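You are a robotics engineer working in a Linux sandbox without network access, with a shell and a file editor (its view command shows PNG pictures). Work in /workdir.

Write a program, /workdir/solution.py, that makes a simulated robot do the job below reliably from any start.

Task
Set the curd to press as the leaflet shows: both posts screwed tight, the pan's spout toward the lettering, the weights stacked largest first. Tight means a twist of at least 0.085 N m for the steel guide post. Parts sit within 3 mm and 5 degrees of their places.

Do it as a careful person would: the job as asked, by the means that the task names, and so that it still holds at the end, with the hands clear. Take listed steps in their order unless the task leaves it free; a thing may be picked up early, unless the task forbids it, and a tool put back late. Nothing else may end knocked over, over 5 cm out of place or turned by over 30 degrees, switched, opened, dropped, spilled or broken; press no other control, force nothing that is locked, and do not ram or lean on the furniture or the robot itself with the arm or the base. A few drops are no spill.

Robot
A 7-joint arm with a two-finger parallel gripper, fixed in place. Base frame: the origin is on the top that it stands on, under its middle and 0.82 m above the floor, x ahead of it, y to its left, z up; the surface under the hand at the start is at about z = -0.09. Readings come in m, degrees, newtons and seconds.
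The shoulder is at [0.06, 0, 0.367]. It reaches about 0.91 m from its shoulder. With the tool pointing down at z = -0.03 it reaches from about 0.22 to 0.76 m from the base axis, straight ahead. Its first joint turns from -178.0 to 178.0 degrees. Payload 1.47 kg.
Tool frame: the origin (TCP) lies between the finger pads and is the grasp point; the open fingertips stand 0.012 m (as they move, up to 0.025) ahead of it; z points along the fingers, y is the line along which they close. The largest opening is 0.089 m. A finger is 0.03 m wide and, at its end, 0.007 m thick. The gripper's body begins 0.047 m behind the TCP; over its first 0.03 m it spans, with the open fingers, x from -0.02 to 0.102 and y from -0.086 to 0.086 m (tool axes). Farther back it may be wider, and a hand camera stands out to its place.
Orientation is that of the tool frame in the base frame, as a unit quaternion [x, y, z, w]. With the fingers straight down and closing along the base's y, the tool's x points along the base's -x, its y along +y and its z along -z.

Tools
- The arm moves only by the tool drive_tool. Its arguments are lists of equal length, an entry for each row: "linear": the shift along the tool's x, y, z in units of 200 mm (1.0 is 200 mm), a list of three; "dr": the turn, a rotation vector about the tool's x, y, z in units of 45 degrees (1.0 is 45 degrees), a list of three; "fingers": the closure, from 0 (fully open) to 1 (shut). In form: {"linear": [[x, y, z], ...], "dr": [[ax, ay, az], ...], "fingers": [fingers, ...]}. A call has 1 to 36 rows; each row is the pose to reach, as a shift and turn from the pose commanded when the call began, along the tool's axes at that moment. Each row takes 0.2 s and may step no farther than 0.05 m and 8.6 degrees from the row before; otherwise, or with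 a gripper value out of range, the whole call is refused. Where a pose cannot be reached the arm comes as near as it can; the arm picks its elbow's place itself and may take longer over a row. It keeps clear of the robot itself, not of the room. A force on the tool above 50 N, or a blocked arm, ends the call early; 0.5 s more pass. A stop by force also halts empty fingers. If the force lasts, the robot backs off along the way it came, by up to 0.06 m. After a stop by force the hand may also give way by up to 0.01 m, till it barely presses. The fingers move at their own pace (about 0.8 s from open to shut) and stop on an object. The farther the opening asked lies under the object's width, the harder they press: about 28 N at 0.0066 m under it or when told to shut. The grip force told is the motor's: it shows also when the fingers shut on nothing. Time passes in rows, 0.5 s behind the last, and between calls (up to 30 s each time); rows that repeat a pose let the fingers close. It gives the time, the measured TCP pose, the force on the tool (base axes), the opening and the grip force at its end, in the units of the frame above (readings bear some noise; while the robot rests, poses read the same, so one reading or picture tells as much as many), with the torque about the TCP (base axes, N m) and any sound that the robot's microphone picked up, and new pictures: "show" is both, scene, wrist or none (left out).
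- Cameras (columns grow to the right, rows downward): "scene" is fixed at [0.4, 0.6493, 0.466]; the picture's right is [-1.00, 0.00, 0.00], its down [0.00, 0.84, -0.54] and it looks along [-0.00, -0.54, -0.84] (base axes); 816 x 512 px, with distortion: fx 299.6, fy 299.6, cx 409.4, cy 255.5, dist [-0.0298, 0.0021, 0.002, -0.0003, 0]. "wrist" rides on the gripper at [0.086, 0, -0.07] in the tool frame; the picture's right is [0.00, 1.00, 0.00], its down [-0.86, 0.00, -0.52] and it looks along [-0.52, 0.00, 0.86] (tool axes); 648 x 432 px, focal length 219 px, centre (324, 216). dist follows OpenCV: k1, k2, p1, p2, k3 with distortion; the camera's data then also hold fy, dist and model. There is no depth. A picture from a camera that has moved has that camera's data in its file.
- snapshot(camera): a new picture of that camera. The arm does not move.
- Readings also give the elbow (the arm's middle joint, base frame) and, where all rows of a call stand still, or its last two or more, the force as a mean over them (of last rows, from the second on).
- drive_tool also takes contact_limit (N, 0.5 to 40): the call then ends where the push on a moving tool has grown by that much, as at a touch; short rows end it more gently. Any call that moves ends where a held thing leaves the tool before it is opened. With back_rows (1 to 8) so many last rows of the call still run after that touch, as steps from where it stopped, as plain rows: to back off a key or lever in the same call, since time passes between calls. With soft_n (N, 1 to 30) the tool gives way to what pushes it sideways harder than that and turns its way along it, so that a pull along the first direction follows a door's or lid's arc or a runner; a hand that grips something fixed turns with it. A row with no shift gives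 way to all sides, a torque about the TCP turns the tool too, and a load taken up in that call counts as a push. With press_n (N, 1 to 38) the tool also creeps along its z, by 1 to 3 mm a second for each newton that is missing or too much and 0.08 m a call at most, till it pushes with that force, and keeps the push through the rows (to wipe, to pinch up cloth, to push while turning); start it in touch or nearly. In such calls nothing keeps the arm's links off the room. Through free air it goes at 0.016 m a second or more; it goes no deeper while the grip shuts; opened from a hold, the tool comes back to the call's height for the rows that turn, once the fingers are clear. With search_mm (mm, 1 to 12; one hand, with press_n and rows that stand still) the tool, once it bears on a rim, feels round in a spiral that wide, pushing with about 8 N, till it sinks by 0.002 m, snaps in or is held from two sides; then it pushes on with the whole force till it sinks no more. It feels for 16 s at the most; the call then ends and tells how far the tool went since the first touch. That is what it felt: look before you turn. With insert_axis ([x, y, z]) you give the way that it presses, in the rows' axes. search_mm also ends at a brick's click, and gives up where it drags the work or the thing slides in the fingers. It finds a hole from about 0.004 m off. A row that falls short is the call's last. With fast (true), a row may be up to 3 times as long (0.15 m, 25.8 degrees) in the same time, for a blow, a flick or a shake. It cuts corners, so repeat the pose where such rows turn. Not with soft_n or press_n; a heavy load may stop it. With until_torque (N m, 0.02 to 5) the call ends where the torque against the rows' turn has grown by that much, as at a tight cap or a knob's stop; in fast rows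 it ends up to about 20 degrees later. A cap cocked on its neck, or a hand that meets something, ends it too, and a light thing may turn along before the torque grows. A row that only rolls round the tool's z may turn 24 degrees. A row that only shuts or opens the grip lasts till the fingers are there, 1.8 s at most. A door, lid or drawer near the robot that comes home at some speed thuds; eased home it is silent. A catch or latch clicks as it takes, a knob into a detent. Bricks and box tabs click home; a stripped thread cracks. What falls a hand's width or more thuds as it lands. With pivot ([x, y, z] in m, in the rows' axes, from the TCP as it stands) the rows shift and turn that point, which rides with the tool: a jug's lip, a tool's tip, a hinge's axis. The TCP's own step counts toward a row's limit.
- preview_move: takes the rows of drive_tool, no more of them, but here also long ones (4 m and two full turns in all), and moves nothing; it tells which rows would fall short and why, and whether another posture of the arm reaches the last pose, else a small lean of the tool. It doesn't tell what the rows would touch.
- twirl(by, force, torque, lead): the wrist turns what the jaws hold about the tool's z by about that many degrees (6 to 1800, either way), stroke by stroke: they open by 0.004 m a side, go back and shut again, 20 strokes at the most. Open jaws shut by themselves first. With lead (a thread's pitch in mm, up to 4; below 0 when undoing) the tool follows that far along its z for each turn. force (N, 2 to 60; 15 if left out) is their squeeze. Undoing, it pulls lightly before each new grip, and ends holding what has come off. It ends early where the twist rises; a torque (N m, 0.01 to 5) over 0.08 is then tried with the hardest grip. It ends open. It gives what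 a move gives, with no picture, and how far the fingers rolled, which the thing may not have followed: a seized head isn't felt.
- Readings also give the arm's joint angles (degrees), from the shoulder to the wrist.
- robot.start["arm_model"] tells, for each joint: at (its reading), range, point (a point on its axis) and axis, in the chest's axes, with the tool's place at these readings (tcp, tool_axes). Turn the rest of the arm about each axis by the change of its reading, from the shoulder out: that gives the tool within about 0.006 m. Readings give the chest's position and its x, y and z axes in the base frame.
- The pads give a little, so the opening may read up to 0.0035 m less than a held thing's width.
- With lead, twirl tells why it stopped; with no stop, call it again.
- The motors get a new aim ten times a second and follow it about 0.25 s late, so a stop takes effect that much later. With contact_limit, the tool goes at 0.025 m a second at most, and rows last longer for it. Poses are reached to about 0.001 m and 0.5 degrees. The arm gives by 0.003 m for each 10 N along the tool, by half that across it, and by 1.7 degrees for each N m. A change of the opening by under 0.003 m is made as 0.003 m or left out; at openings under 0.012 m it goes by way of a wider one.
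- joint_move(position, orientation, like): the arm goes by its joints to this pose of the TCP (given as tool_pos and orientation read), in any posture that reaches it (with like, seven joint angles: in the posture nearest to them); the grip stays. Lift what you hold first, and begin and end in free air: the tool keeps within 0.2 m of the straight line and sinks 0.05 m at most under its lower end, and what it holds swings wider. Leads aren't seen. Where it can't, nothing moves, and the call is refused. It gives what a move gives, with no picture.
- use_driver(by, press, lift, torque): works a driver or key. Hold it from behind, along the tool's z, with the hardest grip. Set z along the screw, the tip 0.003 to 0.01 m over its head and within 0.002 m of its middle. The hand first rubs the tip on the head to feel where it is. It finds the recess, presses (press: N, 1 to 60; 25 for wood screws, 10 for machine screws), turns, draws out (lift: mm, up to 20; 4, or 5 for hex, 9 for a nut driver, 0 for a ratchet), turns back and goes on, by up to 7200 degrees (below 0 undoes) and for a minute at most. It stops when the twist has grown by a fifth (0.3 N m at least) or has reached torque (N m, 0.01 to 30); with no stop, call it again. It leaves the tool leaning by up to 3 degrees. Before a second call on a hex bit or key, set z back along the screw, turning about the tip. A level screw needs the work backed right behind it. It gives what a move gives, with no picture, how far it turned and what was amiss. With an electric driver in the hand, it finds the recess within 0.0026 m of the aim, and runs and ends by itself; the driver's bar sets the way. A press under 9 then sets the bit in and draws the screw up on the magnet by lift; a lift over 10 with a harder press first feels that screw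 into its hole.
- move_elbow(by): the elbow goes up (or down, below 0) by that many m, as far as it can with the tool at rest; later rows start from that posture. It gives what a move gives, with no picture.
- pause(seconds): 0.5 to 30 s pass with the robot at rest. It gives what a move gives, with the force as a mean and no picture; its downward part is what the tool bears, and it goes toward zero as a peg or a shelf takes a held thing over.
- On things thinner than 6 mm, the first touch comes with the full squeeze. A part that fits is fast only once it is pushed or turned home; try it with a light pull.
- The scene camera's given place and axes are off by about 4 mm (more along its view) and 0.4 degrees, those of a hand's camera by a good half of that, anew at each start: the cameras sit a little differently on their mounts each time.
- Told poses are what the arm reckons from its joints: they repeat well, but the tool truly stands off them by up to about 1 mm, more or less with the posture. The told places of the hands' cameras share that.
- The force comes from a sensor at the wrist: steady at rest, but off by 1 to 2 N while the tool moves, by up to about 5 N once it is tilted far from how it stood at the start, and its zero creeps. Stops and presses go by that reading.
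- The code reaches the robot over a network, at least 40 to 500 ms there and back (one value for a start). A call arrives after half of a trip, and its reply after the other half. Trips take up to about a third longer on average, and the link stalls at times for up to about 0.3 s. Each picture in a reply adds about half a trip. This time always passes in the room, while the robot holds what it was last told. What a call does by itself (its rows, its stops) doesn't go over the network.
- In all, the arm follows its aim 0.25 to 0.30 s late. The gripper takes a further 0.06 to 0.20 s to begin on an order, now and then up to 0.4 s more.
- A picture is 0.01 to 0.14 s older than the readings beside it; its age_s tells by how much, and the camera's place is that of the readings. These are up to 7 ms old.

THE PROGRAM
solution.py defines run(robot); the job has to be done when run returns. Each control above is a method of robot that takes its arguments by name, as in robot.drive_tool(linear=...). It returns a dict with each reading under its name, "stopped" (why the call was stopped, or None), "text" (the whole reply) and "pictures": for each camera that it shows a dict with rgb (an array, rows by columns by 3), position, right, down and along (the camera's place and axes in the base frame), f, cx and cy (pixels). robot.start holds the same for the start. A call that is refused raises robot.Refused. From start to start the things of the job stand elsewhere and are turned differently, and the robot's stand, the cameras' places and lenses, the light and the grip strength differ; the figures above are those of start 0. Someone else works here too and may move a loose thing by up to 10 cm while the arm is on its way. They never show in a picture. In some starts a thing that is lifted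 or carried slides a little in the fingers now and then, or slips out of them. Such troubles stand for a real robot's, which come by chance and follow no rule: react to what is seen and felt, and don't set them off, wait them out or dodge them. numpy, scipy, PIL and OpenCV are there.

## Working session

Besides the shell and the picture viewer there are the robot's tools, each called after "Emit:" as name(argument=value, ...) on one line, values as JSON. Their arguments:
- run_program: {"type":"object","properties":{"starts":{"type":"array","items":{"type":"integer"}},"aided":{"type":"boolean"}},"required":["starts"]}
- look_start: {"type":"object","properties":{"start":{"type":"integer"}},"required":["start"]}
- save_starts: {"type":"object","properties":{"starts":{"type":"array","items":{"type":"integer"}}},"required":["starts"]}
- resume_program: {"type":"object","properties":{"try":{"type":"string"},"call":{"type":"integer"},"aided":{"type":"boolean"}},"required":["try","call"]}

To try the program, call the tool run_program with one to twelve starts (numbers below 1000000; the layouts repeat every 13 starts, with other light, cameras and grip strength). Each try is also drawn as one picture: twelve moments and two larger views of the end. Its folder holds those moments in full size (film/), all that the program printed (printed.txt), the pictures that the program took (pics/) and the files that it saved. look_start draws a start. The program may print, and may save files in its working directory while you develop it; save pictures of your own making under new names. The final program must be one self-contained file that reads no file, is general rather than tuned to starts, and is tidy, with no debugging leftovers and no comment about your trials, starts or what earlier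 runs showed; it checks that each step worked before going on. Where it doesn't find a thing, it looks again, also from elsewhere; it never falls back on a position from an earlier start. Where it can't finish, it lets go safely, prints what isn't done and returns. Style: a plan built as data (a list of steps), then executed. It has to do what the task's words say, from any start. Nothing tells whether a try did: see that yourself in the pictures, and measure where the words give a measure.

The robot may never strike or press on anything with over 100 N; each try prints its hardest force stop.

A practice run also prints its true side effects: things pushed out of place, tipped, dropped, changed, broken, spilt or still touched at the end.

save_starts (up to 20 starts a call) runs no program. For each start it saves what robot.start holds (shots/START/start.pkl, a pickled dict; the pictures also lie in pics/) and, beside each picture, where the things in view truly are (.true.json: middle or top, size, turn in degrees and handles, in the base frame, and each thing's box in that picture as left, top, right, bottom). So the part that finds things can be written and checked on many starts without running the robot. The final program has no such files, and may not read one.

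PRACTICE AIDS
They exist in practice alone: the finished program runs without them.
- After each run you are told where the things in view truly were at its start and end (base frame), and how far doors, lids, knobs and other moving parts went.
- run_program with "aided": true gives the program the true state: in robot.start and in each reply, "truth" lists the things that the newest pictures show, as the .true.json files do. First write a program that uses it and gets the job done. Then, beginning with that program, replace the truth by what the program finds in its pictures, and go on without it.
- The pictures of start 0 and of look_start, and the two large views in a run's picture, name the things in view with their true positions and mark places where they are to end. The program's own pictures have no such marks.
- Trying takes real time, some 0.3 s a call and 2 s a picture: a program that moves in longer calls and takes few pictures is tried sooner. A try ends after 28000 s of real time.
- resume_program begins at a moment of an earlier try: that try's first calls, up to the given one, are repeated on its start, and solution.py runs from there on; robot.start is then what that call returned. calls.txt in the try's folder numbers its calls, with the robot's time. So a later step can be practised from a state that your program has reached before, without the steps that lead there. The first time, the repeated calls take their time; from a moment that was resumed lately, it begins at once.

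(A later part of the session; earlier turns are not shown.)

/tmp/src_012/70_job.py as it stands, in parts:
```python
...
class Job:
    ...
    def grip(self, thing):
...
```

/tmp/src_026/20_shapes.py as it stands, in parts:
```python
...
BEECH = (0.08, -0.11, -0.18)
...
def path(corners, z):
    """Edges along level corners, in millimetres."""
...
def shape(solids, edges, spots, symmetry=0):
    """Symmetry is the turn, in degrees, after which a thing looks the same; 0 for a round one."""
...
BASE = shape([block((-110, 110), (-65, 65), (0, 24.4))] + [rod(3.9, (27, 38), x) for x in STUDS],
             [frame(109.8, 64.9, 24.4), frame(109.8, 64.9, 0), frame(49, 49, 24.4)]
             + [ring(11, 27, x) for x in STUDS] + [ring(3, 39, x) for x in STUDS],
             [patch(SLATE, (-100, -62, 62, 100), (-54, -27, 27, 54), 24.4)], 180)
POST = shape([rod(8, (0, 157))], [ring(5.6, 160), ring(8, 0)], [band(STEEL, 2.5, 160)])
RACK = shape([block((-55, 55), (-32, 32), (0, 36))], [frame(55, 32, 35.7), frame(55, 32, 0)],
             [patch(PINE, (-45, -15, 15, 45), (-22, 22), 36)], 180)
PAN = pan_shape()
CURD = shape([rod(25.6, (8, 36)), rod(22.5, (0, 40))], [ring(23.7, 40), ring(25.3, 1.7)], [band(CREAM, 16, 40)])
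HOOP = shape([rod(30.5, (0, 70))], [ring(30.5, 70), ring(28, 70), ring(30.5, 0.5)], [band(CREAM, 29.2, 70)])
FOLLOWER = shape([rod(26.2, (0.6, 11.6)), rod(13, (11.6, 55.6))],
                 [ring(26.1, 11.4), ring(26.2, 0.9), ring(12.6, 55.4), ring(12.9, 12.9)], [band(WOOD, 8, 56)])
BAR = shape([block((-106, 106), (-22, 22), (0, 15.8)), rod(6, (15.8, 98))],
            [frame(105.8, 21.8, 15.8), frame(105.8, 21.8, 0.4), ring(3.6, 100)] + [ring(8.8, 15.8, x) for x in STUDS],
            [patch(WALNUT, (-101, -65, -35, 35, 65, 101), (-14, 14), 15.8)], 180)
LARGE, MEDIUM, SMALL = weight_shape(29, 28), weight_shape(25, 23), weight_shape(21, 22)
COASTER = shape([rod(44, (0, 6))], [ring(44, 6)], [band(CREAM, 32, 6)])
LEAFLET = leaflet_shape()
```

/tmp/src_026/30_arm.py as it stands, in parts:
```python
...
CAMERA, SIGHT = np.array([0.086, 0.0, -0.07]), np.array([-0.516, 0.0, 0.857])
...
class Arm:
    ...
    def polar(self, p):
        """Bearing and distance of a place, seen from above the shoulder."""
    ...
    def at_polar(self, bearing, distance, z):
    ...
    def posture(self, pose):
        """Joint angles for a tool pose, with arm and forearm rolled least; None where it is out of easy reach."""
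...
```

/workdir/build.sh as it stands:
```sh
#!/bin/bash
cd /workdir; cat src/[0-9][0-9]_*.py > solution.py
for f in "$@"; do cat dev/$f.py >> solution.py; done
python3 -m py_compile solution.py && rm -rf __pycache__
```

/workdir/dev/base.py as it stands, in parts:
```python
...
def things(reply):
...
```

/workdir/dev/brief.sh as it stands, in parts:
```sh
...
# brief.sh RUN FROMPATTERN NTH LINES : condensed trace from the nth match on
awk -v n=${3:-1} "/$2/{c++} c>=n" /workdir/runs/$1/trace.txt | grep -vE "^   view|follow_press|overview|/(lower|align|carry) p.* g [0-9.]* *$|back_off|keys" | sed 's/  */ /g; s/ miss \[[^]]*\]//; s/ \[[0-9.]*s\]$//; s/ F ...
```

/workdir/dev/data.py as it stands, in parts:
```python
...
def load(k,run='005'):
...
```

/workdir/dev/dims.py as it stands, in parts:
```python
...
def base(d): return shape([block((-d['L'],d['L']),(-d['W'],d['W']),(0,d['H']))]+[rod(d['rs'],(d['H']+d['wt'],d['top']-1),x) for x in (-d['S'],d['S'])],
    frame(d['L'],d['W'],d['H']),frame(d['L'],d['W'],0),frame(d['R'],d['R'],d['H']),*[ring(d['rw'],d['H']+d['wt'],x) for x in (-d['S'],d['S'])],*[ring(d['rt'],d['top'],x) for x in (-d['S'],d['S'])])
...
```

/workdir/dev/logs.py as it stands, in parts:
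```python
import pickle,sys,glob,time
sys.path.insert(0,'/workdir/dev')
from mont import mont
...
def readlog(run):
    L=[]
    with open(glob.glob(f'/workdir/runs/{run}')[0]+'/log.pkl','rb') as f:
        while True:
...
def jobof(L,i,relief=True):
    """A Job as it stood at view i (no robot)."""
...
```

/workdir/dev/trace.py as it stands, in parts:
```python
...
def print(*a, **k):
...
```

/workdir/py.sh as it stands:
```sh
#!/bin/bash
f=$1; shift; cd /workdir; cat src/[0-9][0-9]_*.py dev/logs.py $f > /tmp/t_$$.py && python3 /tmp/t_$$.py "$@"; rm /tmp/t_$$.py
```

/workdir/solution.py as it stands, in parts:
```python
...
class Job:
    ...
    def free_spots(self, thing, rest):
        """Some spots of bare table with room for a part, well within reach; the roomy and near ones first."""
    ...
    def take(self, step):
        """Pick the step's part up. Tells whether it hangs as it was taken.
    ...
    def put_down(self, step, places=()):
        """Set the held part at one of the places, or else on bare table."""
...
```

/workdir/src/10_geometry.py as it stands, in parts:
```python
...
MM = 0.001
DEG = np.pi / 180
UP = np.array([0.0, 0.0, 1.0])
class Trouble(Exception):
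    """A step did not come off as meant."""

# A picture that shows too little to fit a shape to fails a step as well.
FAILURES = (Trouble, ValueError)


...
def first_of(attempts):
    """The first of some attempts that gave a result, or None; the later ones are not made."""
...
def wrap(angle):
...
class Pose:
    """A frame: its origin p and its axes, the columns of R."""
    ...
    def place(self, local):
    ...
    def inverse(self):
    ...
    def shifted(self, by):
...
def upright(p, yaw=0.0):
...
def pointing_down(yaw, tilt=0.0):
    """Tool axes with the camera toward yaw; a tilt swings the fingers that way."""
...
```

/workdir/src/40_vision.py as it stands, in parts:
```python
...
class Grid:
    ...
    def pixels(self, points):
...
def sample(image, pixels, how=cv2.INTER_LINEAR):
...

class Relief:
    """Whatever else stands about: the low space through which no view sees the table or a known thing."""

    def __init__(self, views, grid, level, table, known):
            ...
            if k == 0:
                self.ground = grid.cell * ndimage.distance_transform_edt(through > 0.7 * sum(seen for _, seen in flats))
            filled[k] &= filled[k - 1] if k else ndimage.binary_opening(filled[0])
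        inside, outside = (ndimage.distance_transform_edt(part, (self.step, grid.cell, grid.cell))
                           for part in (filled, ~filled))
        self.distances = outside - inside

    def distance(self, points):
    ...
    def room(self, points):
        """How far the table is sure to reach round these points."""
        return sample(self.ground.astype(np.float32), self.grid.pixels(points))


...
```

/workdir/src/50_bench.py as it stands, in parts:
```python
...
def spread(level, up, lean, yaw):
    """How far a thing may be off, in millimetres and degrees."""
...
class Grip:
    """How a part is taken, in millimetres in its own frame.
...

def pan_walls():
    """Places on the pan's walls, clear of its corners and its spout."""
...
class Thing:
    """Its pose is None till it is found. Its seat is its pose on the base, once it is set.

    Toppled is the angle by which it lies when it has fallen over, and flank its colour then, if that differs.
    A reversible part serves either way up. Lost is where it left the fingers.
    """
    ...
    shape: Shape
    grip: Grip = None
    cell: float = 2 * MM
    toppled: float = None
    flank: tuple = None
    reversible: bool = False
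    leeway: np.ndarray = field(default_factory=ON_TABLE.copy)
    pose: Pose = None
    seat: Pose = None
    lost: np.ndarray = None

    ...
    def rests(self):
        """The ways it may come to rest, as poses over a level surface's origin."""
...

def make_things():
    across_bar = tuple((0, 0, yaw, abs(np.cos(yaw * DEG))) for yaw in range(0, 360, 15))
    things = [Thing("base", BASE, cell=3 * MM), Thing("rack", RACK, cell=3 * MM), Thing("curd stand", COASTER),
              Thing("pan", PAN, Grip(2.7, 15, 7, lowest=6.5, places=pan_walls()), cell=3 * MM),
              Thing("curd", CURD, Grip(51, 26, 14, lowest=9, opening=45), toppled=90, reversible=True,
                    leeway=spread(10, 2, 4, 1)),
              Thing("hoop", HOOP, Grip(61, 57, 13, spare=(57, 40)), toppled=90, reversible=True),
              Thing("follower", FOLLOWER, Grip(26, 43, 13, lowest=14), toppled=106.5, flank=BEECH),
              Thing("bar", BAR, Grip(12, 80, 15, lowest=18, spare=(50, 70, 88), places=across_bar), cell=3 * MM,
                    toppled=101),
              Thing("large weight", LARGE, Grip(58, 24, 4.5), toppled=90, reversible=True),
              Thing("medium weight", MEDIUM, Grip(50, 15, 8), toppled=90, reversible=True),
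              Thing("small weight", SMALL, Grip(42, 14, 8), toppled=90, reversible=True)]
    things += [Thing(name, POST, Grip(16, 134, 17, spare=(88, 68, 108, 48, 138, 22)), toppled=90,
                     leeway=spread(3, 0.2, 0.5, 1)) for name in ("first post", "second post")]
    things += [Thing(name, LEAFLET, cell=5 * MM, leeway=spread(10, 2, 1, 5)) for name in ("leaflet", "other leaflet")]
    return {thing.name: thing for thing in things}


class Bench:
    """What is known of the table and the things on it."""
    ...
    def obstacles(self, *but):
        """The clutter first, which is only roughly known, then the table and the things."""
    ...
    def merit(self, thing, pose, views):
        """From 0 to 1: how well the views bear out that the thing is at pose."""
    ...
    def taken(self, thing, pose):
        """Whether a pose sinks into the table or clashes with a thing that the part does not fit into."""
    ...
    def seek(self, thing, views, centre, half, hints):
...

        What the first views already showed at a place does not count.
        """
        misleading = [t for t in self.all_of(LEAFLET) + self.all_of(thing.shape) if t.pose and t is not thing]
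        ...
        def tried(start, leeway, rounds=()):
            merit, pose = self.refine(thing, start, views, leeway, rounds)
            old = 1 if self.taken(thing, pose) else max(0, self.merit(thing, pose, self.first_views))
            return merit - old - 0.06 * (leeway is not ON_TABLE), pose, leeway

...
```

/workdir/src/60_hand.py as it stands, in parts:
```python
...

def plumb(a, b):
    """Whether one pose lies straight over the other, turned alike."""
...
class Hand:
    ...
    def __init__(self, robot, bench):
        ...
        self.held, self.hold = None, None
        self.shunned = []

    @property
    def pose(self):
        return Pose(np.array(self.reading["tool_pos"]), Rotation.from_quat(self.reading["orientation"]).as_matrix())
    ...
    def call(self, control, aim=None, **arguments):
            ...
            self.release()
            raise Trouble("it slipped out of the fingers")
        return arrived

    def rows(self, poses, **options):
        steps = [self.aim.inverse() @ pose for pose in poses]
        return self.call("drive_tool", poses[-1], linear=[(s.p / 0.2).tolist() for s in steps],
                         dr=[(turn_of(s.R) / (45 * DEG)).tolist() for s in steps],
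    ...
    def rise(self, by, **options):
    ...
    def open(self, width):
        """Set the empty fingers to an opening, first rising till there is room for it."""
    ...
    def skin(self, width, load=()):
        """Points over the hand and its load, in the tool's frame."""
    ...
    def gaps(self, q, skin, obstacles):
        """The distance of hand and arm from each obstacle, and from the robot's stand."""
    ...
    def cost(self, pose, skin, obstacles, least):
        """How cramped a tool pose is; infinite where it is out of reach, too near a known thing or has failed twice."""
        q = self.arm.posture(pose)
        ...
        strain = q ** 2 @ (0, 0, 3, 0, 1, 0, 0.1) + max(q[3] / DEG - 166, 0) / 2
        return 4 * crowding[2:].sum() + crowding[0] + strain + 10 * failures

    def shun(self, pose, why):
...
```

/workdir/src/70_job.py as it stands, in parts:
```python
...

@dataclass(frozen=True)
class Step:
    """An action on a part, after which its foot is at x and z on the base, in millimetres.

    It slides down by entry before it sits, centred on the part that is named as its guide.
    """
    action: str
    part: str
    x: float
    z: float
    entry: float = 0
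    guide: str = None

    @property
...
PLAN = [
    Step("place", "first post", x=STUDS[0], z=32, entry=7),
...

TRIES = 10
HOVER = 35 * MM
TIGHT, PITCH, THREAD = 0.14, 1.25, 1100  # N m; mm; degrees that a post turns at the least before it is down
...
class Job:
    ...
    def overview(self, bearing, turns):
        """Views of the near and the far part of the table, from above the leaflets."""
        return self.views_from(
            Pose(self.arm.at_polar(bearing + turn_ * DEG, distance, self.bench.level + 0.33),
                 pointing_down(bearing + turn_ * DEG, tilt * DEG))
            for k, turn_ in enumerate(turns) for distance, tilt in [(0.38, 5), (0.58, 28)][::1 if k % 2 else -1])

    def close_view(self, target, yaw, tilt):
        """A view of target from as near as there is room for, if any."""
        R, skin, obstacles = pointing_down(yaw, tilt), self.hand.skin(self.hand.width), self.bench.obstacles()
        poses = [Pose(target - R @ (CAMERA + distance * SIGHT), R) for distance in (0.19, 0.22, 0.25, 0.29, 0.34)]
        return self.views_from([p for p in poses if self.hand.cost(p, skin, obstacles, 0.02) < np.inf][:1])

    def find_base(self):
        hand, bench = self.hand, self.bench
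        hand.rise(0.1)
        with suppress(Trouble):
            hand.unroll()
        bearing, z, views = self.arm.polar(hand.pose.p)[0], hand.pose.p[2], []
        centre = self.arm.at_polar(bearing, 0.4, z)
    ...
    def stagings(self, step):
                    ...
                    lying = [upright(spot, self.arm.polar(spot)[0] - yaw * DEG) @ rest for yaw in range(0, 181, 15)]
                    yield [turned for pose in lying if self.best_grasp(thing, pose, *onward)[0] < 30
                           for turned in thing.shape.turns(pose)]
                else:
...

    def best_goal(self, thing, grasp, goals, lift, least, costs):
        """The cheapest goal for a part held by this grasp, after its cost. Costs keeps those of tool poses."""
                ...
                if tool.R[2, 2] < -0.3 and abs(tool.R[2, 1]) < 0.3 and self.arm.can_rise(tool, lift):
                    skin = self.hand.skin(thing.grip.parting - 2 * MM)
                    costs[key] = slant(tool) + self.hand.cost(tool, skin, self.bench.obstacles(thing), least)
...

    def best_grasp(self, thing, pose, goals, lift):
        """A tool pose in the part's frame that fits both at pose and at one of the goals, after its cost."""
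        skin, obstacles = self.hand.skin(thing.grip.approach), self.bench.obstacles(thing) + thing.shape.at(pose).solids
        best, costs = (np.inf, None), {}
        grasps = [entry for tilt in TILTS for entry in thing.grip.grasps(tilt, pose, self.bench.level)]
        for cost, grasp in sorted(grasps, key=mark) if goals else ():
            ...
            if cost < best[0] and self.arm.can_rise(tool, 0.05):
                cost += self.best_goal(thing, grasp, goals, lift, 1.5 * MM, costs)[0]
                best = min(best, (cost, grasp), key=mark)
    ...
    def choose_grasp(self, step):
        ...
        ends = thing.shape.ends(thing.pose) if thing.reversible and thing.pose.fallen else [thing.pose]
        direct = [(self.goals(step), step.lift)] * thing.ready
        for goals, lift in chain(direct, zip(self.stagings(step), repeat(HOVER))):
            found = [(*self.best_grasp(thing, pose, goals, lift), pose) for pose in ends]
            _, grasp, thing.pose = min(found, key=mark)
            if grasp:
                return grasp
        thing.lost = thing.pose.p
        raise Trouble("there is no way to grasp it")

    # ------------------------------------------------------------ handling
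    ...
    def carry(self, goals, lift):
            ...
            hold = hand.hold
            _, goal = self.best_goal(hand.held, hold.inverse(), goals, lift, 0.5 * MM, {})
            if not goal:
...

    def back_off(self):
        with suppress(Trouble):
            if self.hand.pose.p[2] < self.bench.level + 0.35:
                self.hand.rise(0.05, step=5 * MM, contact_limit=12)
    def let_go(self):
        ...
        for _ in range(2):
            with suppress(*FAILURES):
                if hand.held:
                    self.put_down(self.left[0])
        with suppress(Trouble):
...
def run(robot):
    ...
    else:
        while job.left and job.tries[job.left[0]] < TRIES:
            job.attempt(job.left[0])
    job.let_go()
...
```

View /workdir/runs/029_start151/film.png

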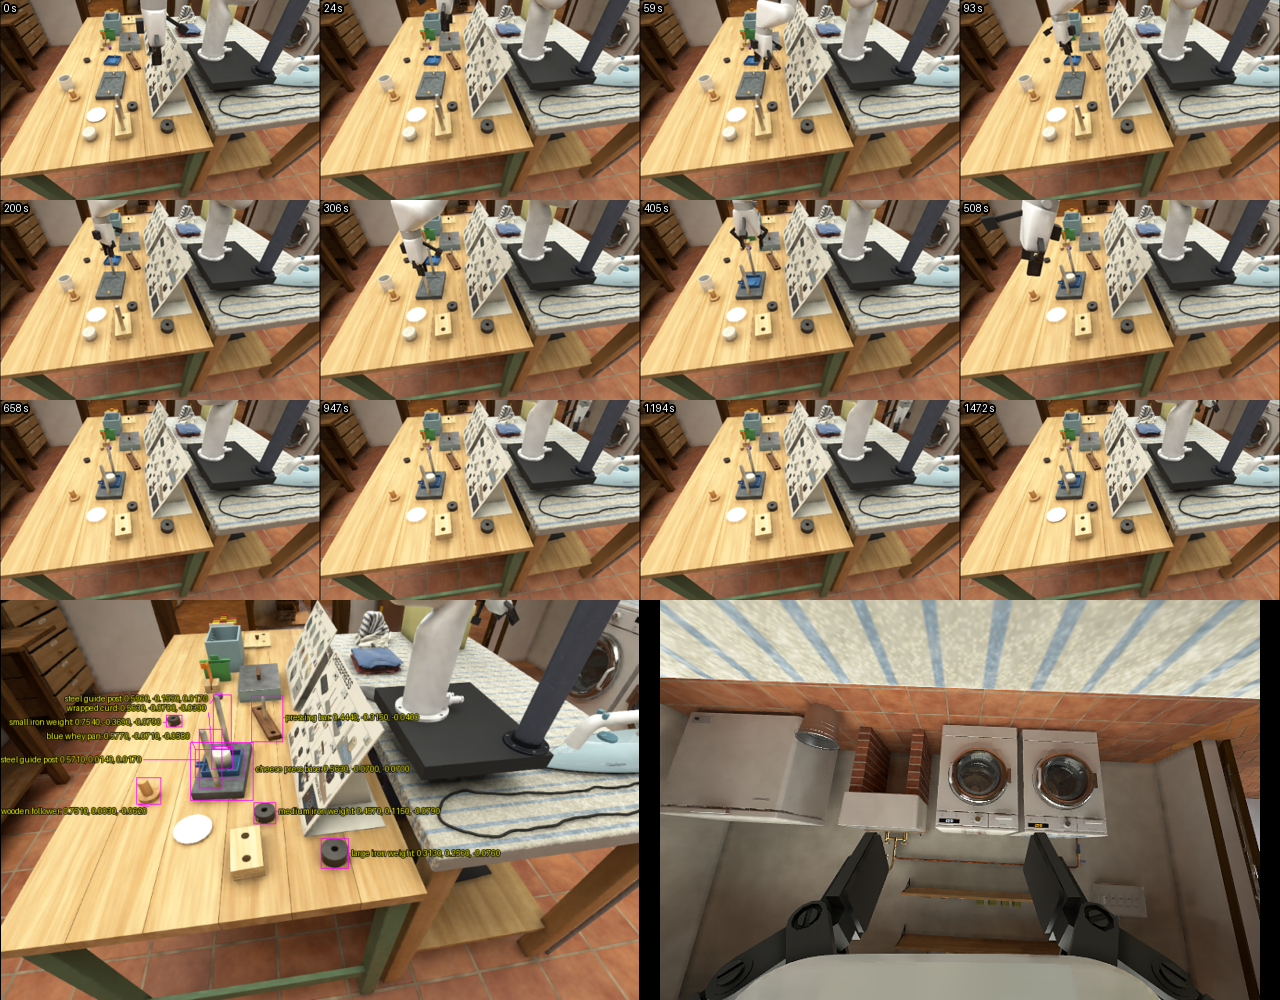

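```bash
cd /workdir; sed -n 495p runs/029_start151/trace.txt | cut -c100-; grep -rhoE "NOT OK [a-zA-Z ]+" runs/0[12]*/trace.txt | sort | uniq -c | sort -rn | head -12
cat > /tmp/e.py <<'E'
import sys; sys.path.insert(0,'/workdir/dev'); from ed import sub
sub('40_vision.py','''                self.ground = grid.cell * ndimage.distance_transform_edt(through > 0.7 * sum(seen for _, seen in flats))
            filled[k] &= filled[k - 1] if k else ndimage.binary_opening(filled[0])
        inside, outside = (ndimage.distance_transform_edt(part, (self.step, grid.cell, grid.cell))
                           for part in (filled, ~filled))
        self.distances = outside - inside
''','''                self.ground = depths(through > 0.7 * sum(seen for _, seen in flats), grid.cell)
            filled[k] &= filled[k - 1] if k else ndimage.binary_opening(filled[0])
        self.distances = depths(~filled, (self.step, grid.cell, grid.cell))
''')
sub('40_vision.py','''        """How far the table is sure to reach round these points."""
        return sample(self.ground.astype(np.float32), self.grid.pixels(points))
''','''        """How far the table is sure to reach round these points; below 0, how far off it they lie."""
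        columns, rows = self.grid.pixels(np.atleast_2d(points)).T
        return ndimage.map_coordinates(self.ground, [rows, columns], order=1, cval=-1)
''')
sub('40_vision.py','''class Relief:
''','''def depths(region, pitch):
    """For each cell, how deep it lies in a region; below 0 outside it."""
    return ndimage.distance_transform_edt(region, pitch) - ndimage.distance_transform_edt(~region, pitch)


class Relief:
''')
E
python3 /tmp/e.py
cat > /tmp/t1.py <<'E'
import re
ims=[]
for run in sys.argv[1:]:
    L=readlog(run); T=open(glob.glob(f'/workdir/runs/{run}')[0]+'/trace.txt').read()
    J=jobof(L,len(L)-1); R=J.bench.relief; out=[]
    for m in re.finditer(r'seek: ([a-z ]+) \d+ views ([\d.]+) at \[([^]]*)\] leeway \d+(?: err \[([^]]*)\])?',T):
        p=np.array(m[3].split(),float)*MM; ok=bool(m[4]) and np.linalg.norm(np.array(m[4].split(),float))<30
        out.append(('T' if ok else 'F')+str(int(R.room(p)[0]/MM)))
    print(run,' '.join(out),flush=True)
    g=np.clip(128+R.ground/MM*2,0,255).astype(np.uint8); g=cv2.cvtColor(g,cv2.COLOR_GRAY2BGR); g[np.abs(R.ground)<0.007]=(0,0,255)
    cv2.circle(g,tuple(R.grid.pixels(J.arm.shoulder).astype(int)),int(0.8/R.grid.cell),(0,255,0)); cv2.putText(g,run,(2,12),0,0.4,(0,255,255)); ims.append(g); del L
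while len(ims)%5: ims.append(ims[0]*0)
cv2.imwrite('/tmp/a.png',np.vstack([np.hstack(ims[i:i+5]) for i in range(0,len(ims),5)]))
E
./py.sh /tmp/t1.py 029_start151 024_start58 024_start59 024_start60 024_start61 024_start62 024_start65 024_start66 024_start67 024_start68 024_start69 024_start70 024_start74 026_start77 027_start136
```

```text
1.5, 1.8] w 89.6 g 0.7 NOT OK the force on the tool passed its limit at 62 N (the readings are from   
    954 NOT OK stopped in row 
    176 NOT OK the twist at the wrist rose to the torque asked for rolled 
    149 NOT OK short rolled 
     30 NOT OK short  
      5 NOT OK the force on the tool passed its limit at 
      1 NOT OK w a turn about the tool
      1 NOT OK the held thing left the tool
      1 NOT OK t the tool
      1 NOT OK e tool
      1 NOT OK  
029_start151 F191 F190 F-198 F196 F190 F-197 F-250 F-1000 F-1000 F-1000 F-1000 F-1000 F-1000 F-1000 F-1000 F-1000 F-1000 F-1000 F-1000 F-1000 F-1000 F-1000 F-1000 F-1000 F-1000
024_start58 T159 T11 T12 F-54 T2 T2 F-54 T0 T9 F-54 T0 T3 F-54 T1 T2 F-55 T2 T3 F-54 T2 F-276 F-37 T2 T7 F-54 T0 T0
024_start59 T123 T91
024_start60 T193 T246 F76 F6 F-102 F-94 F-94 F204 F-93 F187 F191
024_start61 F230 F229 T228 T228
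024_start62 T48
024_start65 T151
024_start66 F67
024_start67 T258 T175 T179 T175 T175 T175 T175 T175 T175 T175 T175 T176
024_start68 T81 T118 T60 T258
024_start69 T70 T70 T69 T69 T69 T69 T69 T69 T69Traceback (most recent call last):
  File "/tmp/t_11587.py", line 1859, in <module>
    L=readlog(run); T=open(glob.glob(f'/workdir/runs/{run}')[0]+'/trace.txt').read()
  File "/tmp/t_11587.py", line 1816, in readlog
    with open(glob.glob(f'/workdir/runs/{run}')[0]+'/log.pkl','rb') as f:
              ~~~~~~~~~~~~~~~~~~~~~~~~~~~~~~~~~^^^
IndexError: list index out of range
```

View /tmp/a.png

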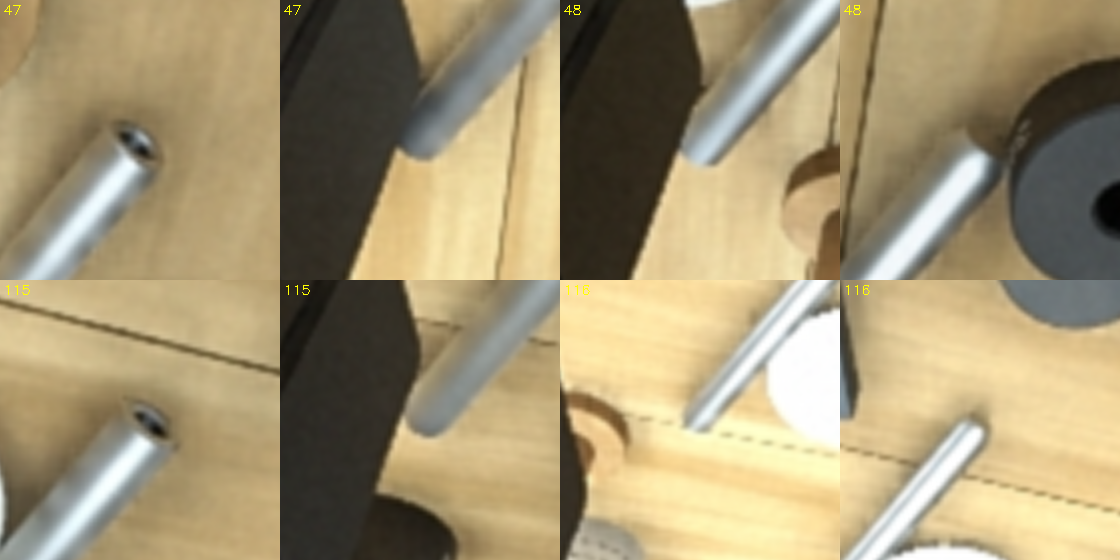

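```bash
cd /workdir && ./py.sh /tmp/t1.py 029_start151 027_start130 027_start131 027_start132 027_start134 027_start135 027_start136 027_start137 027_start139 027_start140 027_start141 026_start77 026_start59 024_start58 026_start76 | cut -c1-100
```

```text
029_start151 F191 F190 F-198 F196 F190 F-197 F-250 F-1000 F-1000 F-1000 F-1000 F-1000 F-1000 F-1000 
027_start130 T132 T140
027_start131 T239 T129
027_start132 
027_start134 
027_start135 
027_start136 T202 T76
027_start137 
027_start139 
027_start140 T155
027_start141 T274 T66 T103
026_start77 T-33 T-36 T-37 T-34 T48
026_start59 T90 T89 T139 T229 T208
024_start58 T159 T11 T12 F-54 T2 T2 F-54 T0 T9 F-54 T0 T3 F-54 T1 T2 F-55 T2 T3 F-54 T2 F-276 F-37 T
026_start76 T218 T218 T273 T281 T269
```

View /tmp/a.png

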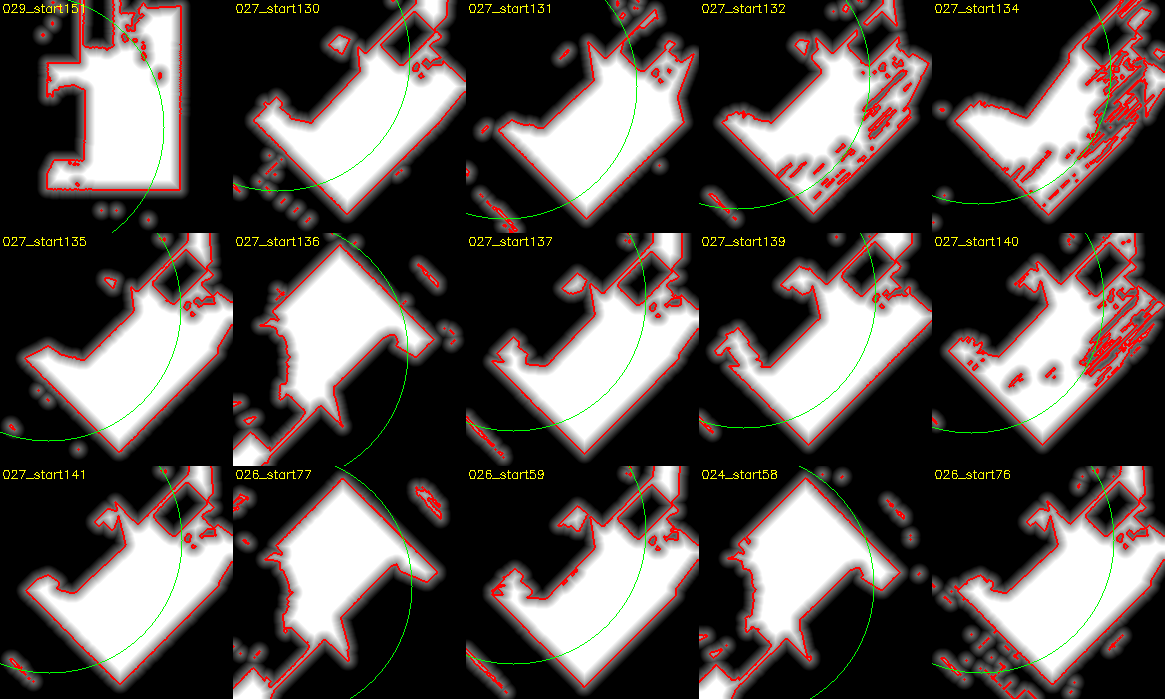

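```bash
cd /workdir && cat > /tmp/e.py <<'E'
import sys; sys.path.insert(0,'/workdir/dev'); from ed import sub
sub('50_bench.py','''        What the first views already showed at a place does not count.
''','''        What the first views already showed at a place does not count, nor does what lies off the table.
''')
sub('50_bench.py','''            old = 1 if self.taken(thing, pose) else max(0, self.merit(thing, pose, self.first_views))
''','''            barred = self.taken(thing, pose) or self.relief.room(pose.place(thing.shape.middle))[0] < -0.05
            old = 1 if barred else max(0, self.merit(thing, pose, self.first_views))
''')
sub('10_geometry.py','''# A picture that shows too little to fit a shape to fails a step as well.
FAILURES = (Trouble, ValueError)
''','''class Knock(Exception):
    """The arm ran into something that it did not know of."""


# A picture that shows too little to fit a shape to fails a step as well.
FAILURES = (Trouble, Knock, ValueError)
''')
sub('60_hand.py','''        self.shunned = []
''','''        self.shunned, self.knocks = [], 0
''')
sub('60_hand.py','''            raise Trouble("it slipped out of the fingers")
''','''            raise Trouble("it slipped out of the fingers")
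        if "passed its limit" in self.stopped:
            self.knocks += 1
            self.shunned += [aim or self.pose] * 2
            raise Knock("the hand ran into something")
''')
sub('70_job.py','''        """Views of the near and the far part of the table, from above the leaflets."""
        return self.views_from(
            Pose(self.arm.at_polar(bearing + turn_ * DEG, distance, self.bench.level + 0.33),
                 pointing_down(bearing + turn_ * DEG, tilt * DEG))
            for k, turn_ in enumerate(turns) for distance, tilt in [(0.38, 5), (0.58, 28)][::1 if k % 2 else -1])
''','''        """Views of the near and the far part of the table, from above the leaflets and not far round from the base."""
        ahead = self.arm.polar(self.base.pose.p)[0]
        ways = ahead + np.clip(wrap(bearing - ahead) + np.radians(turns), -70 * DEG, 70 * DEG)
        return self.views_from(
            Pose(self.arm.at_polar(way, distance, self.bench.level + 0.33), pointing_down(way, tilt * DEG))
            for k, way in enumerate(ways) for distance, tilt in [(0.38, 5), (0.58, 28)][::1 if k % 2 else -1])
''')
sub('70_job.py','''        R, skin, obstacles = pointing_down(yaw, tilt), self.hand.skin(self.hand.width), self.bench.obstacles()
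        poses = [Pose(target - R @ (CAMERA + distance * SIGHT), R) for distance in (0.19, 0.22, 0.25, 0.29, 0.34)]
        return self.views_from([p for p in poses if self.hand.cost(p, skin, obstacles, 0.02) < np.inf][:1])
''','''        R, skin, obstacles = pointing_down(yaw, tilt), self.hand.skin(self.hand.width), self.bench.obstacles()
        poses = [Pose(target - R @ (CAMERA + distance * SIGHT), R) for distance in (0.19, 0.22, 0.25, 0.29, 0.34)]
        poses = [pose for pose in poses if obstacles[0].distance(pose.place(skin)).min() > 0]
        return self.views_from([pose for pose in poses if self.hand.cost(pose, skin, obstacles, 0.02) < np.inf][:1])
''')
sub('70_job.py','''    def back_off(self):
        with suppress(Trouble):
''','''    def back_off(self):
        with suppress(*FAILURES):
''')
sub('70_job.py','''        with suppress(Trouble):
            if hand.held:
                hand.rise(self''','''        with suppress(*FAILURES):
            if hand.held:
                hand.rise(self''')
sub('70_job.py','''        while job.left and job.tries[job.left[0]] < TRIES:
''','''        while job.left and job.tries[job.left[0]] < TRIES and job.hand.knocks < KNOCKS:
''')
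sub('70_job.py','''TRIES = 10
''','''TRIES, KNOCKS = 10, 2  # the job is given up after so many tries at one step, or so many knocks
''')
sub('60_hand.py','''"""How cramped a tool pose is; infinite where it is out of reach, too near a known thing or has failed twice."""''','''"""How cramped a tool pose is; infinite if it is out of reach, too near a known thing or has failed twice."""''')
E
python3 /tmp/e.py; awk 'length>120{print FILENAME":"FNR": "$0}' src/*.py; grep -rh "NOT OK stopped in row" runs/027*/trace.txt | sed 's/.*NOT OK//' | sed 's/[0-9]\+/N/g' | sort | uniq -c; grep -rn "blocked" runs/*/*.txt | head -3
```

```text
     37  stopped in row N: the force on the tool changed by as much as was ask  
     76  stopped in row N: the force on the tool changed by as much as was aske  
```

```bash
cd /workdir && sed -i 's/if "passed its limit" in self.stopped:/if re.search("passed its limit|blocked", self.stopped):/' src/60_hand.py && cat runs/028_start151/pics/473_wrist.json | head -30 | tr -d '\n ' | cut -c1-400; cat > /tmp/t1.py <<'E'
import json
L=readlog('029_start151'); k=[j for j,m in enumerate(L) if 'overview' in m['where'] and m['time']>400][0]
J=jobof(L,k); B=J.bench; t=B.things['small weight']
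for n in ('hoop','follower','bar','large weight','medium weight'): B.things[n].lost=None; B.things[n].seat=upright(np.array([0,0,[s.z for s in PLAN if s.part==n][0]])*MM); B.things[n].pose=B.base.pose@B.things[n].seat
c=json.load(open('/workdir/runs/028_start151/pics/473_wrist.json')); al=np.array(c['along']); print(al,c['position'])
yaw=np.arctan2(al[1],al[0])
t.pose=upright(np.array([0.554,-0.46,B.level]),yaw+np.pi/2)@t.rests()[1]; print(t.pose.R[:,2])
step=PLAN[-1]
for n in range(8):
    t0=time.time()
    try: g=J.choose_grasp(step)
    except Trouble as e: print(e); break
    tool=t.pose@g; skin=J.hand.skin(t.grip.approach)
    print(n,'tool',tool.p,'z',tool.R[:,2],'y',tool.R[:,1],'clutter gap',B.relief.distance(tool.place(skin)).min()/MM,round(time.time()-t0,1)); J.hand.shun(tool,'')
E
./py.sh /tmp/t1.py
```

```text
{"position":[0.4337,-0.4179,-0.002],"right":[0.3164,0.9486,-0.0012],"down":[0.3727,-0.1231,0.9198],"along":[0.8724,-0.2914,-0.3925],"f":219.4,"cx":324.0,"cy":216.0,"age_s":0.036}
[ 0.87 -0.29 -0.39] [0.4337, -0.4179, -0.002]
[ 0.95 -0.32  0.  ]
0 tool [ 0.54 -0.45 -0.05] z [ 0.56 -0.19 -0.81] y [0.32 0.95 0.  ] clutter gap -36.68433361315117 0.5
1 tool [ 0.54 -0.45 -0.05] z [ 0.56 -0.19 -0.81] y [0.32 0.95 0.  ] clutter gap -36.68433361315117 0.5
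2 tool [ 0.54 -0.45 -0.05] z [ 0.56 -0.19 -0.81] y [-0.32 -0.95 -0.  ] clutter gap -36.68433361315117 10.0
3 tool [ 0.54 -0.45 -0.05] z [ 0.56 -0.19 -0.81] y [-0.32 -0.95 -0.  ] clutter gap -36.68433361315117 8.2
there is no way to grasp it
```

```bash
cd /workdir && cat > /tmp/t1.py <<'E'
for d in sorted(glob.glob('/workdir/runs/027*')+glob.glob('/workdir/runs/023*')+glob.glob('/workdir/runs/018*')):
    run=d.split('/')[-1]
    try: L=readlog(run); J=jobof(L,len(L)-1)
    except Exception as e: continue
    out=[]
    for a,b in zip(L,L[1:]):
        if 'reach_for' in a['where'] and b['held']:
            P=Pose(*a['tool']).shifted(-0.04*UP); q=J.arm.posture(P)
            if q is not None: out.append((round(J.hand.gaps(q,J.hand.skin(a['width']),[J.bench.relief])[0]/MM),b['held']))
    print(run,sorted(out)[:3],flush=True); del L
E
./py.sh /tmp/t1.py
```

```text
018_start37 [(13, 'large weight'), (29, 'curd'), (30, 'small weight')]
018_start40 [(18, 'large weight'), (47, 'medium weight'), (58, 'second post')]
018_start48 [(9, 'medium weight'), (16, 'large weight'), (22, 'small weight')]
018_start49 [(20, 'curd'), (24, 'small weight'), (65, 'second post')]
018_start50 [(13, 'large weight'), (29, 'curd'), (29, 'small weight')]
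018_start51 [(10, 'small weight'), (28, 'large weight'), (62, 'pan')]
018_start52 [(12, 'medium weight'), (38, 'large weight'), (61, 'second post')]
018_start53 [(15, 'medium weight'), (21, 'large weight'), (61, 'second post')]
018_start55 [(47, 'curd'), (56, 'bar'), (57, 'second post')]
018_start56 [(66, 'second post'), (67, 'small weight'), (69, 'medium weight')]
018_start57 [(30, 'medium weight'), (61, 'second post'), (71, 'bar')]
023_start104 [(12, 'medium weight'), (37, 'large weight'), (60, 'small weight')]
023_start109 [(27, 'medium weight'), (63, 'curd'), (63, 'second post')]
023_start117 [(13, 'medium weight'), (38, 'large weight'), (60, 'small weight')]
023_start54 [(52, 'bar'), (56, 'first post'), (58, 'medium weight')]
023_start63 [(13, 'large weight'), (29, 'small weight'), (30, 'curd')]
023_start64 [(7, 'small weight'), (23, 'large weight'), (61, 'bar')]
023_start71 [(6, 'curd'), (38, 'large weight'), (67, 'bar')]
023_start72 [(14, 'medium weight'), (18, 'pan'), (22, 'hoop')]
023_start73 [(26, 'medium weight'), (39, 'large weight'), (40, 'curd')]
023_start78 [(12, 'medium weight'), (37, 'large weight'), (59, 'small weight')]
023_start80 [(21, 'medium weight'), (44, 'bar'), (53, 'first post')]
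023_start97 [(5, 'curd'), (37, 'large weight'), (61, 'first post')]
027_start130 [(13, 'medium weight'), (37, 'large weight'), (60, 'small weight')]
027_start131 [(11, 'medium weight'), (17, 'large weight'), (59, 'second post')]
027_start132 [(21, 'medium weight'), (43, 'bar'), (50, 'first post')]
027_start134 [(64, 'small weight'), (69, 'medium weight'), (81, 'pan')]
027_start135 [(31, 'medium weight'), (57, 'second post'), (67, 'curd')]
027_start136 [(16, 'curd'), (34, 'large weight'), (36, 'large weight')]
027_start137 [(22, 'medium weight'), (29, 'large weight'), (66, 'bar')]
027_start138 [(18, 'large weight'), (30, 'medium weight'), (39, 'curd')]
027_start139 [(1, 'medium weight'), (17, 'large weight'), (62, 'second post')]
027_start140 [(11, 'curd'), (26, 'small weight'), (64, 'second post')]
027_start141 [(13, 'large weight'), (15, 'large weight'), (21, 'curd')]
```

```bash
cd /workdir && cat > /tmp/e.py <<'E'
import sys; sys.path.insert(0,'/workdir/dev'); from ed import sub
sub('60_hand.py','''def plumb(a, b):''','''RASH = 100  # the cost of a tool pose that reaches into the clutter


def plumb(a, b):''')
sub('60_hand.py','''        return 4 * crowding[2:].sum() + crowding[0] + strain + 10 * failures
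''','''        return 4 * crowding[2:].sum() + crowding[0] + RASH * (gaps[0] < -0.012) + strain + 10 * failures
''')
sub('70_job.py','''        poses = [pose for pose in poses if obstacles[0].distance(pose.place(skin)).min() > 0]
        return self.views_from([pose for pose in poses if self.hand.cost(pose, skin, obstacles, 0.02) < np.inf][:1])
''','''        return self.views_from([pose for pose in poses if self.hand.cost(pose, skin, obstacles, 0.02) < RASH][:1])
''')
sub('50_bench.py','''def pan_walls():''','''@dataclass
class EndGrip(Grip):
    """How a round part is taken by its ends when it has rolled against something. Heights count from its axis."""
    lowest: float = -15.0
    places: tuple = ((0, 0, 0, 0.0), (0, 0, 180, 0.0))

    def grasps(self, tilt, pose, level):
        frame = upright(pose.place(self.width / 2 * MM * UP), np.arctan2(-pose.R[0, 2], pose.R[1, 2]))
        for cost, grasp in super().grasps(tilt, frame, level) if pose.fallen else ():
            yield cost, pose.inverse() @ frame @ grasp


def pan_walls():''')
sub('50_bench.py','''    """Its pose is None till it is found. Its seat is its pose on the base, once it is set.

''','''    """Its pose is None till it is found. Its seat is its pose on the base, once it is set.

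    Of its grips the first is the usual one; grip is the one in use.
''')
sub('50_bench.py','''    grip: Grip = None
    cell: float''','''    grips: tuple = ()
    cell: float''')
sub('50_bench.py','''    pose: Pose = None
    seat: Pose = None
''','''    grip: Grip = None
    pose: Pose = None
    seat: Pose = None
''')
s=open('/workdir/src/50_bench.py').read(); a=s.index('def make_things'); b=s.index('class Bench')
sub('50_bench.py',s[a:b],'''def make_things():
    across_bar = tuple((0, 0, yaw, abs(np.cos(yaw * DEG))) for yaw in range(0, 360, 15))
    roller = dict(toppled=90, reversible=True)
    things = [Thing("base", BASE, cell=3 * MM), Thing("rack", RACK, cell=3 * MM), Thing("curd stand", COASTER),
              Thing("pan", PAN, [Grip(2.7, 15, 7, lowest=6.5, places=pan_walls())], cell=3 * MM),
              Thing("curd", CURD, [Grip(51, 26, 14, lowest=9, opening=45)], leeway=spread(10, 2, 4, 1), **roller),
              Thing("hoop", HOOP, [Grip(61, 57, 13, spare=(57, 40)), EndGrip(70, 22, 10)], **roller),
              Thing("follower", FOLLOWER, [Grip(26, 43, 13, lowest=14)], toppled=106.5, flank=BEECH),
              Thing("bar", BAR, [Grip(12, 80, 15, lowest=18, spare=(50, 70, 88), places=across_bar)], cell=3 * MM,
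                    toppled=101),
              Thing("large weight", LARGE, [Grip(58, 24, 4.5), EndGrip(28, 4, 10)], **roller),
              Thing("medium weight", MEDIUM, [Grip(50, 15, 8), EndGrip(23, 4, 10)], **roller),
              Thing("small weight", SMALL, [Grip(42, 14, 8), EndGrip(22, 4, 10)], **roller)]
    things += [Thing(name, POST, [Grip(16, 134, 17, spare=(88, 68, 108, 48, 138, 22))], toppled=90,
                     leeway=spread(3, 0.2, 0.5, 1)) for name in ("first post", "second post")]
    things += [Thing(name, LEAFLET, cell=5 * MM, leeway=spread(10, 2, 1, 5)) for name in ("leaflet", "other leaflet")]
    return {thing.name: thing for thing in things}


''')
sub('50_bench.py','''    grips: tuple = ()
''','''    grips: list = ()
''')
sub('50_bench.py','''    @property
    def form(self):''','''    def __post_init__(self):
        self.grip = first_of(self.grips)

    @property
    def form(self):''')
sub('70_job.py','''                    yield [turned for pose in lying if self.best_grasp(thing, pose, *onward)[0] < 30
''','''                    yield [turned for pose in lying if self.best_grasp(thing, thing.grips[0], pose, *onward)[0] < 30
''')
sub('70_job.py','def best_goal(self, thing, grasp, goals','def best_goal(self, thing, grip, grasp, goals')
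sub('70_job.py','skin = self.hand.skin(thing.grip.parting - 2 * MM)','skin = self.hand.skin(grip.parting - 2 * MM)')
sub('70_job.py','def best_grasp(self, thing, pose, goals','def best_grasp(self, thing, grip, pose, goals')
sub('70_job.py','self.hand.skin(thing.grip.approach), self.bench','self.hand.skin(grip.approach), self.bench')
sub('70_job.py','for entry in thing.grip.grasps(tilt','for entry in grip.grasps(tilt')
sub('70_job.py','self.best_goal(thing, grasp, goals','self.best_goal(thing, grip, grasp, goals')
sub('70_job.py','self.best_goal(hand.held, hold.inverse()','self.best_goal(hand.held, hand.held.grip, hold.inverse()')
sub('70_job.py','''        direct = [(self.goals(step), step.lift)] * thing.ready
        for goals, lift in chain(direct, zip(self.stagings(step), repeat(HOVER))):
            found = [(*self.best_grasp(thing, pose, goals, lift), pose) for pose in ends]
            _, grasp, thing.pose = min(found, key=mark)
            if grasp:
                return grasp
        thing.lost = thing.pose.p
        raise Trouble("there is no way to grasp it")
''','''        direct, found = [(self.goals(step), step.lift)] * thing.ready, [(np.inf, None, thing.grip, thing.pose)]
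        for goals, lift in chain(direct, zip(self.stagings(step), repeat(HOVER))):
            found += [(*self.best_grasp(thing, grip, pose, goals, lift), grip, pose)
                      for grip in thing.grips for pose in ends]
            if min(map(mark, found)) < RASH:
                break
        _, grasp, thing.grip, thing.pose = min(found, key=mark)
        if not grasp:
            thing.lost = thing.pose.p
            raise Trouble("there is no way to grasp it")
        return grasp
''')
E
python3 /tmp/e.py; awk 'length>120{print FILENAME":"FNR": "$0}' src/*.py; grep -n "\.grip\b" src/*.py | cut -c1-140
cat > /tmp/t1.py <<'E'
import json
L=readlog('029_start151'); k=[j for j,m in enumerate(L) if 'overview' in m['where'] and m['time']>400][0]
J=jobof(L,k); B=J.bench; t=B.things['small weight']
for n in ('hoop','follower','bar','large weight','medium weight'): B.things[n].lost=None; B.things[n].seat=upright(np.array([0,0,[s.z for s in PLAN if s.part==n][0]])*MM); B.things[n].pose=B.base.pose@B.things[n].seat
c=json.load(open('/workdir/runs/028_start151/pics/473_wrist.json')); al=np.array(c['along'])
yaw=np.arctan2(al[1],al[0])
t.pose=upright(np.array([0.554,-0.46,B.level]),yaw+np.pi/2)@t.rests()[1]; print(t.pose.R[:,2])
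step=PLAN[-1]
for n in range(5):
    t0=time.time()
    try: g=J.choose_grasp(step)
    except Trouble as e: print(e); break
    tool=t.pose@g; skin=J.hand.skin(t.grip.approach)
    print(n,type(t.grip).__name__,'tool',tool.p,'z',tool.R[:,2],'y',tool.R[:,1],'clutter gap',B.relief.distance(tool.place(skin)).min()/MM,round(time.time()-t0,1)); J.hand.shun(tool,'')
E
./py.sh /tmp/t1.py; cat dev/inject.py
```

```text
src/50_bench.py:113:        self.grip = first_of(self.grips)
src/50_bench.py:285:        form = thing.shape.at(inside).squeezed(thing.grip.shut / thing.grip.width)
src/60_hand.py:95:        self.jaws(thing.grip.parting)
src/70_job.py:151:        parts = [thing for thing in self.things.values() if thing.grip]
src/70_job.py:251:            place[:2] = mouth[:2] * (0.6 if guide.grip.opening else 1)
src/70_job.py:318:        direct, found = [(self.goals(step), step.lift)] * thing.ready, [(np.inf, None, thing.grip, thing.pose)]
src/70_job.py:324:        _, grasp, thing.grip, thing.pose = min(found, key=mark)
src/70_job.py:335:        hand.open(thing.grip.approach)
src/70_job.py:360:        hand.jaws(thing.grip.opening * MM)
src/70_job.py:361:        if hand.empty or abs(hand.width / MM - thing.grip.shut) > min(4, 0.7 * thing.grip.shut):
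src/70_job.py:362:            hand.jaws(thing.grip.approach)
src/70_job.py:382:            _, goal = self.best_goal(hand.held, hand.held.grip, hold.inverse(), goals, lift, 0.5 * MM, {})
src/70_job.py:499:        skin, obstacles = hand.skin(post.grip.parting), self.bench.obstacles(post)
src/70_job.py:500:        tool = min((axis @ grasp for _, grasp in post.grip.grasps(0, axis, self.bench.level)),
src/70_job.py:502:        hand.open(post.grip.parting)
src/70_job.py:507:        hand.jaws(post.grip.parting)
[ 0.95 -0.32  0.  ]
0 EndGrip tool [ 0.55 -0.46 -0.05] z [ 0. -0. -1.] y [ 0.95 -0.32 -0.  ] clutter gap 5.311206252309333 14.8
1 EndGrip tool [ 0.56 -0.45 -0.05] z [-0.15 -0.45 -0.88] y [ 0.95 -0.32 -0.  ] clutter gap 18.90354446487971 20.3
2 EndGrip tool [ 0.56 -0.45 -0.05] z [-0.15 -0.45 -0.88] y [-0.95  0.32  0.  ] clutter gap 4.318992795317432 19.7
3 EndGrip tool [ 0.56 -0.45 -0.06] z [-0.26 -0.77 -0.59] y [-0.95  0.32  0.  ] clutter gap 20.61931252074248 20.4
4 EndGrip tool [ 0.55 -0.46 -0.05] z [ 0. -0. -1.] y [ 0.95 -0.32 -0.  ] clutter gap 5.311206252309404 19.0


# ---- dev: forced drops in transit
_go = Hand.go
_INJ = {}
def _inject_go(self, stop):
    if 'parts' not in _INJ:
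        rng = np.random.default_rng(int(self.robot.start['pictures']['wrist']['rgb'].sum()) % 100000)
        names = [s.part for s in PLAN if s.action == 'place']
        _INJ.update(rng=rng, parts=set(rng.choice(names, min(4, len(names)), replace=False)))
    if self.held and self.held.name in _INJ['parts'] and np.hypot(*(stop.p - self.aim.p)[:2]) > 0.06:
        _INJ['parts'].remove(self.held.name); rng = _INJ['rng']
        qa, qb = np.radians(self.reading['joint angles']), self.arm.posture(stop); k = rng.uniform(0.0, 0.6)
        mid = self.arm.forward(qa + k * (qb - qa))[0]
        if k > 0.1: self.swing(mid, qa + k * (qb - qa))
        way = unit((stop.p - self.aim.p) * (1, 1, 0)); step = rng.uniform(0.008, 0.02)
        print(f'INJECT drop of {self.held.name} from {((self.pose @ self.hold).p[2] - self.bench.level) / MM:.0f} mm at {step * 5:.2f} m/s')
        self.asked = self.held.grip.parting
        self.rows([self.aim.shifted(way * step * (i + 1)) for i in range(3)])
    _go(self, stop)
Hand.go = _inject_go
```

```bash
cd /workdir && cat > dev/lay.py <<'E'


# ---- dev: lay rollers on their side first, and force the end grip once
_LAID, _FORCE = set(), set()
_place, _choose, _best = Job.place, Job.choose_grasp, Job.best_grasp
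def _lay_place(self, step):
    thing = self.things[step.part]
    if len(thing.grips) > 1 and step.part not in _LAID and not self.hand.held and thing.lost is None and not thing.pose.fallen:
        _LAID.add(step.part); rest = thing.rests()[1]
        for spot in self.free_spots(thing, rest)[:4]:
            lying = [t for yaw in range(0, 360, 30) for t in thing.shape.turns(upright(spot, yaw * DEG) @ rest)]
            cost, grasp = _best(self, thing, thing.grips[0], thing.pose, lying, HOVER)
            if cost < 40:
                print(f'INJECT laying {step.part} at {spot / MM}')
                self.choose_grasp = lambda step: grasp
                try: self.take(step)
                finally: del self.choose_grasp
                self.put_down(step, lying); _FORCE.add(step.part)
                break
    return _place(self, step)
def _forced_best(self, thing, grip, pose, goals, lift):
    if thing.name in _FORCE and grip is thing.grips[0] and pose.fallen and np.linalg.norm(pose.p - thing.pose.p) < 0.08 and _sys._getframe(1).f_code.co_name == 'choose_grasp':
        return np.inf, None
    return _best(self, thing, grip, pose, goals, lift)
_take = Job.take
def _forced_take(self, step):
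    out = _take(self, step); print('INJECT took with', type(self.hand.held.grip).__name__, out); _FORCE.discard(step.part); return out
Job.place, Job.best_grasp, Job.take = _lay_place, _forced_best, _forced_take
E
./build.sh trace lay
```

```text
(no output)
```

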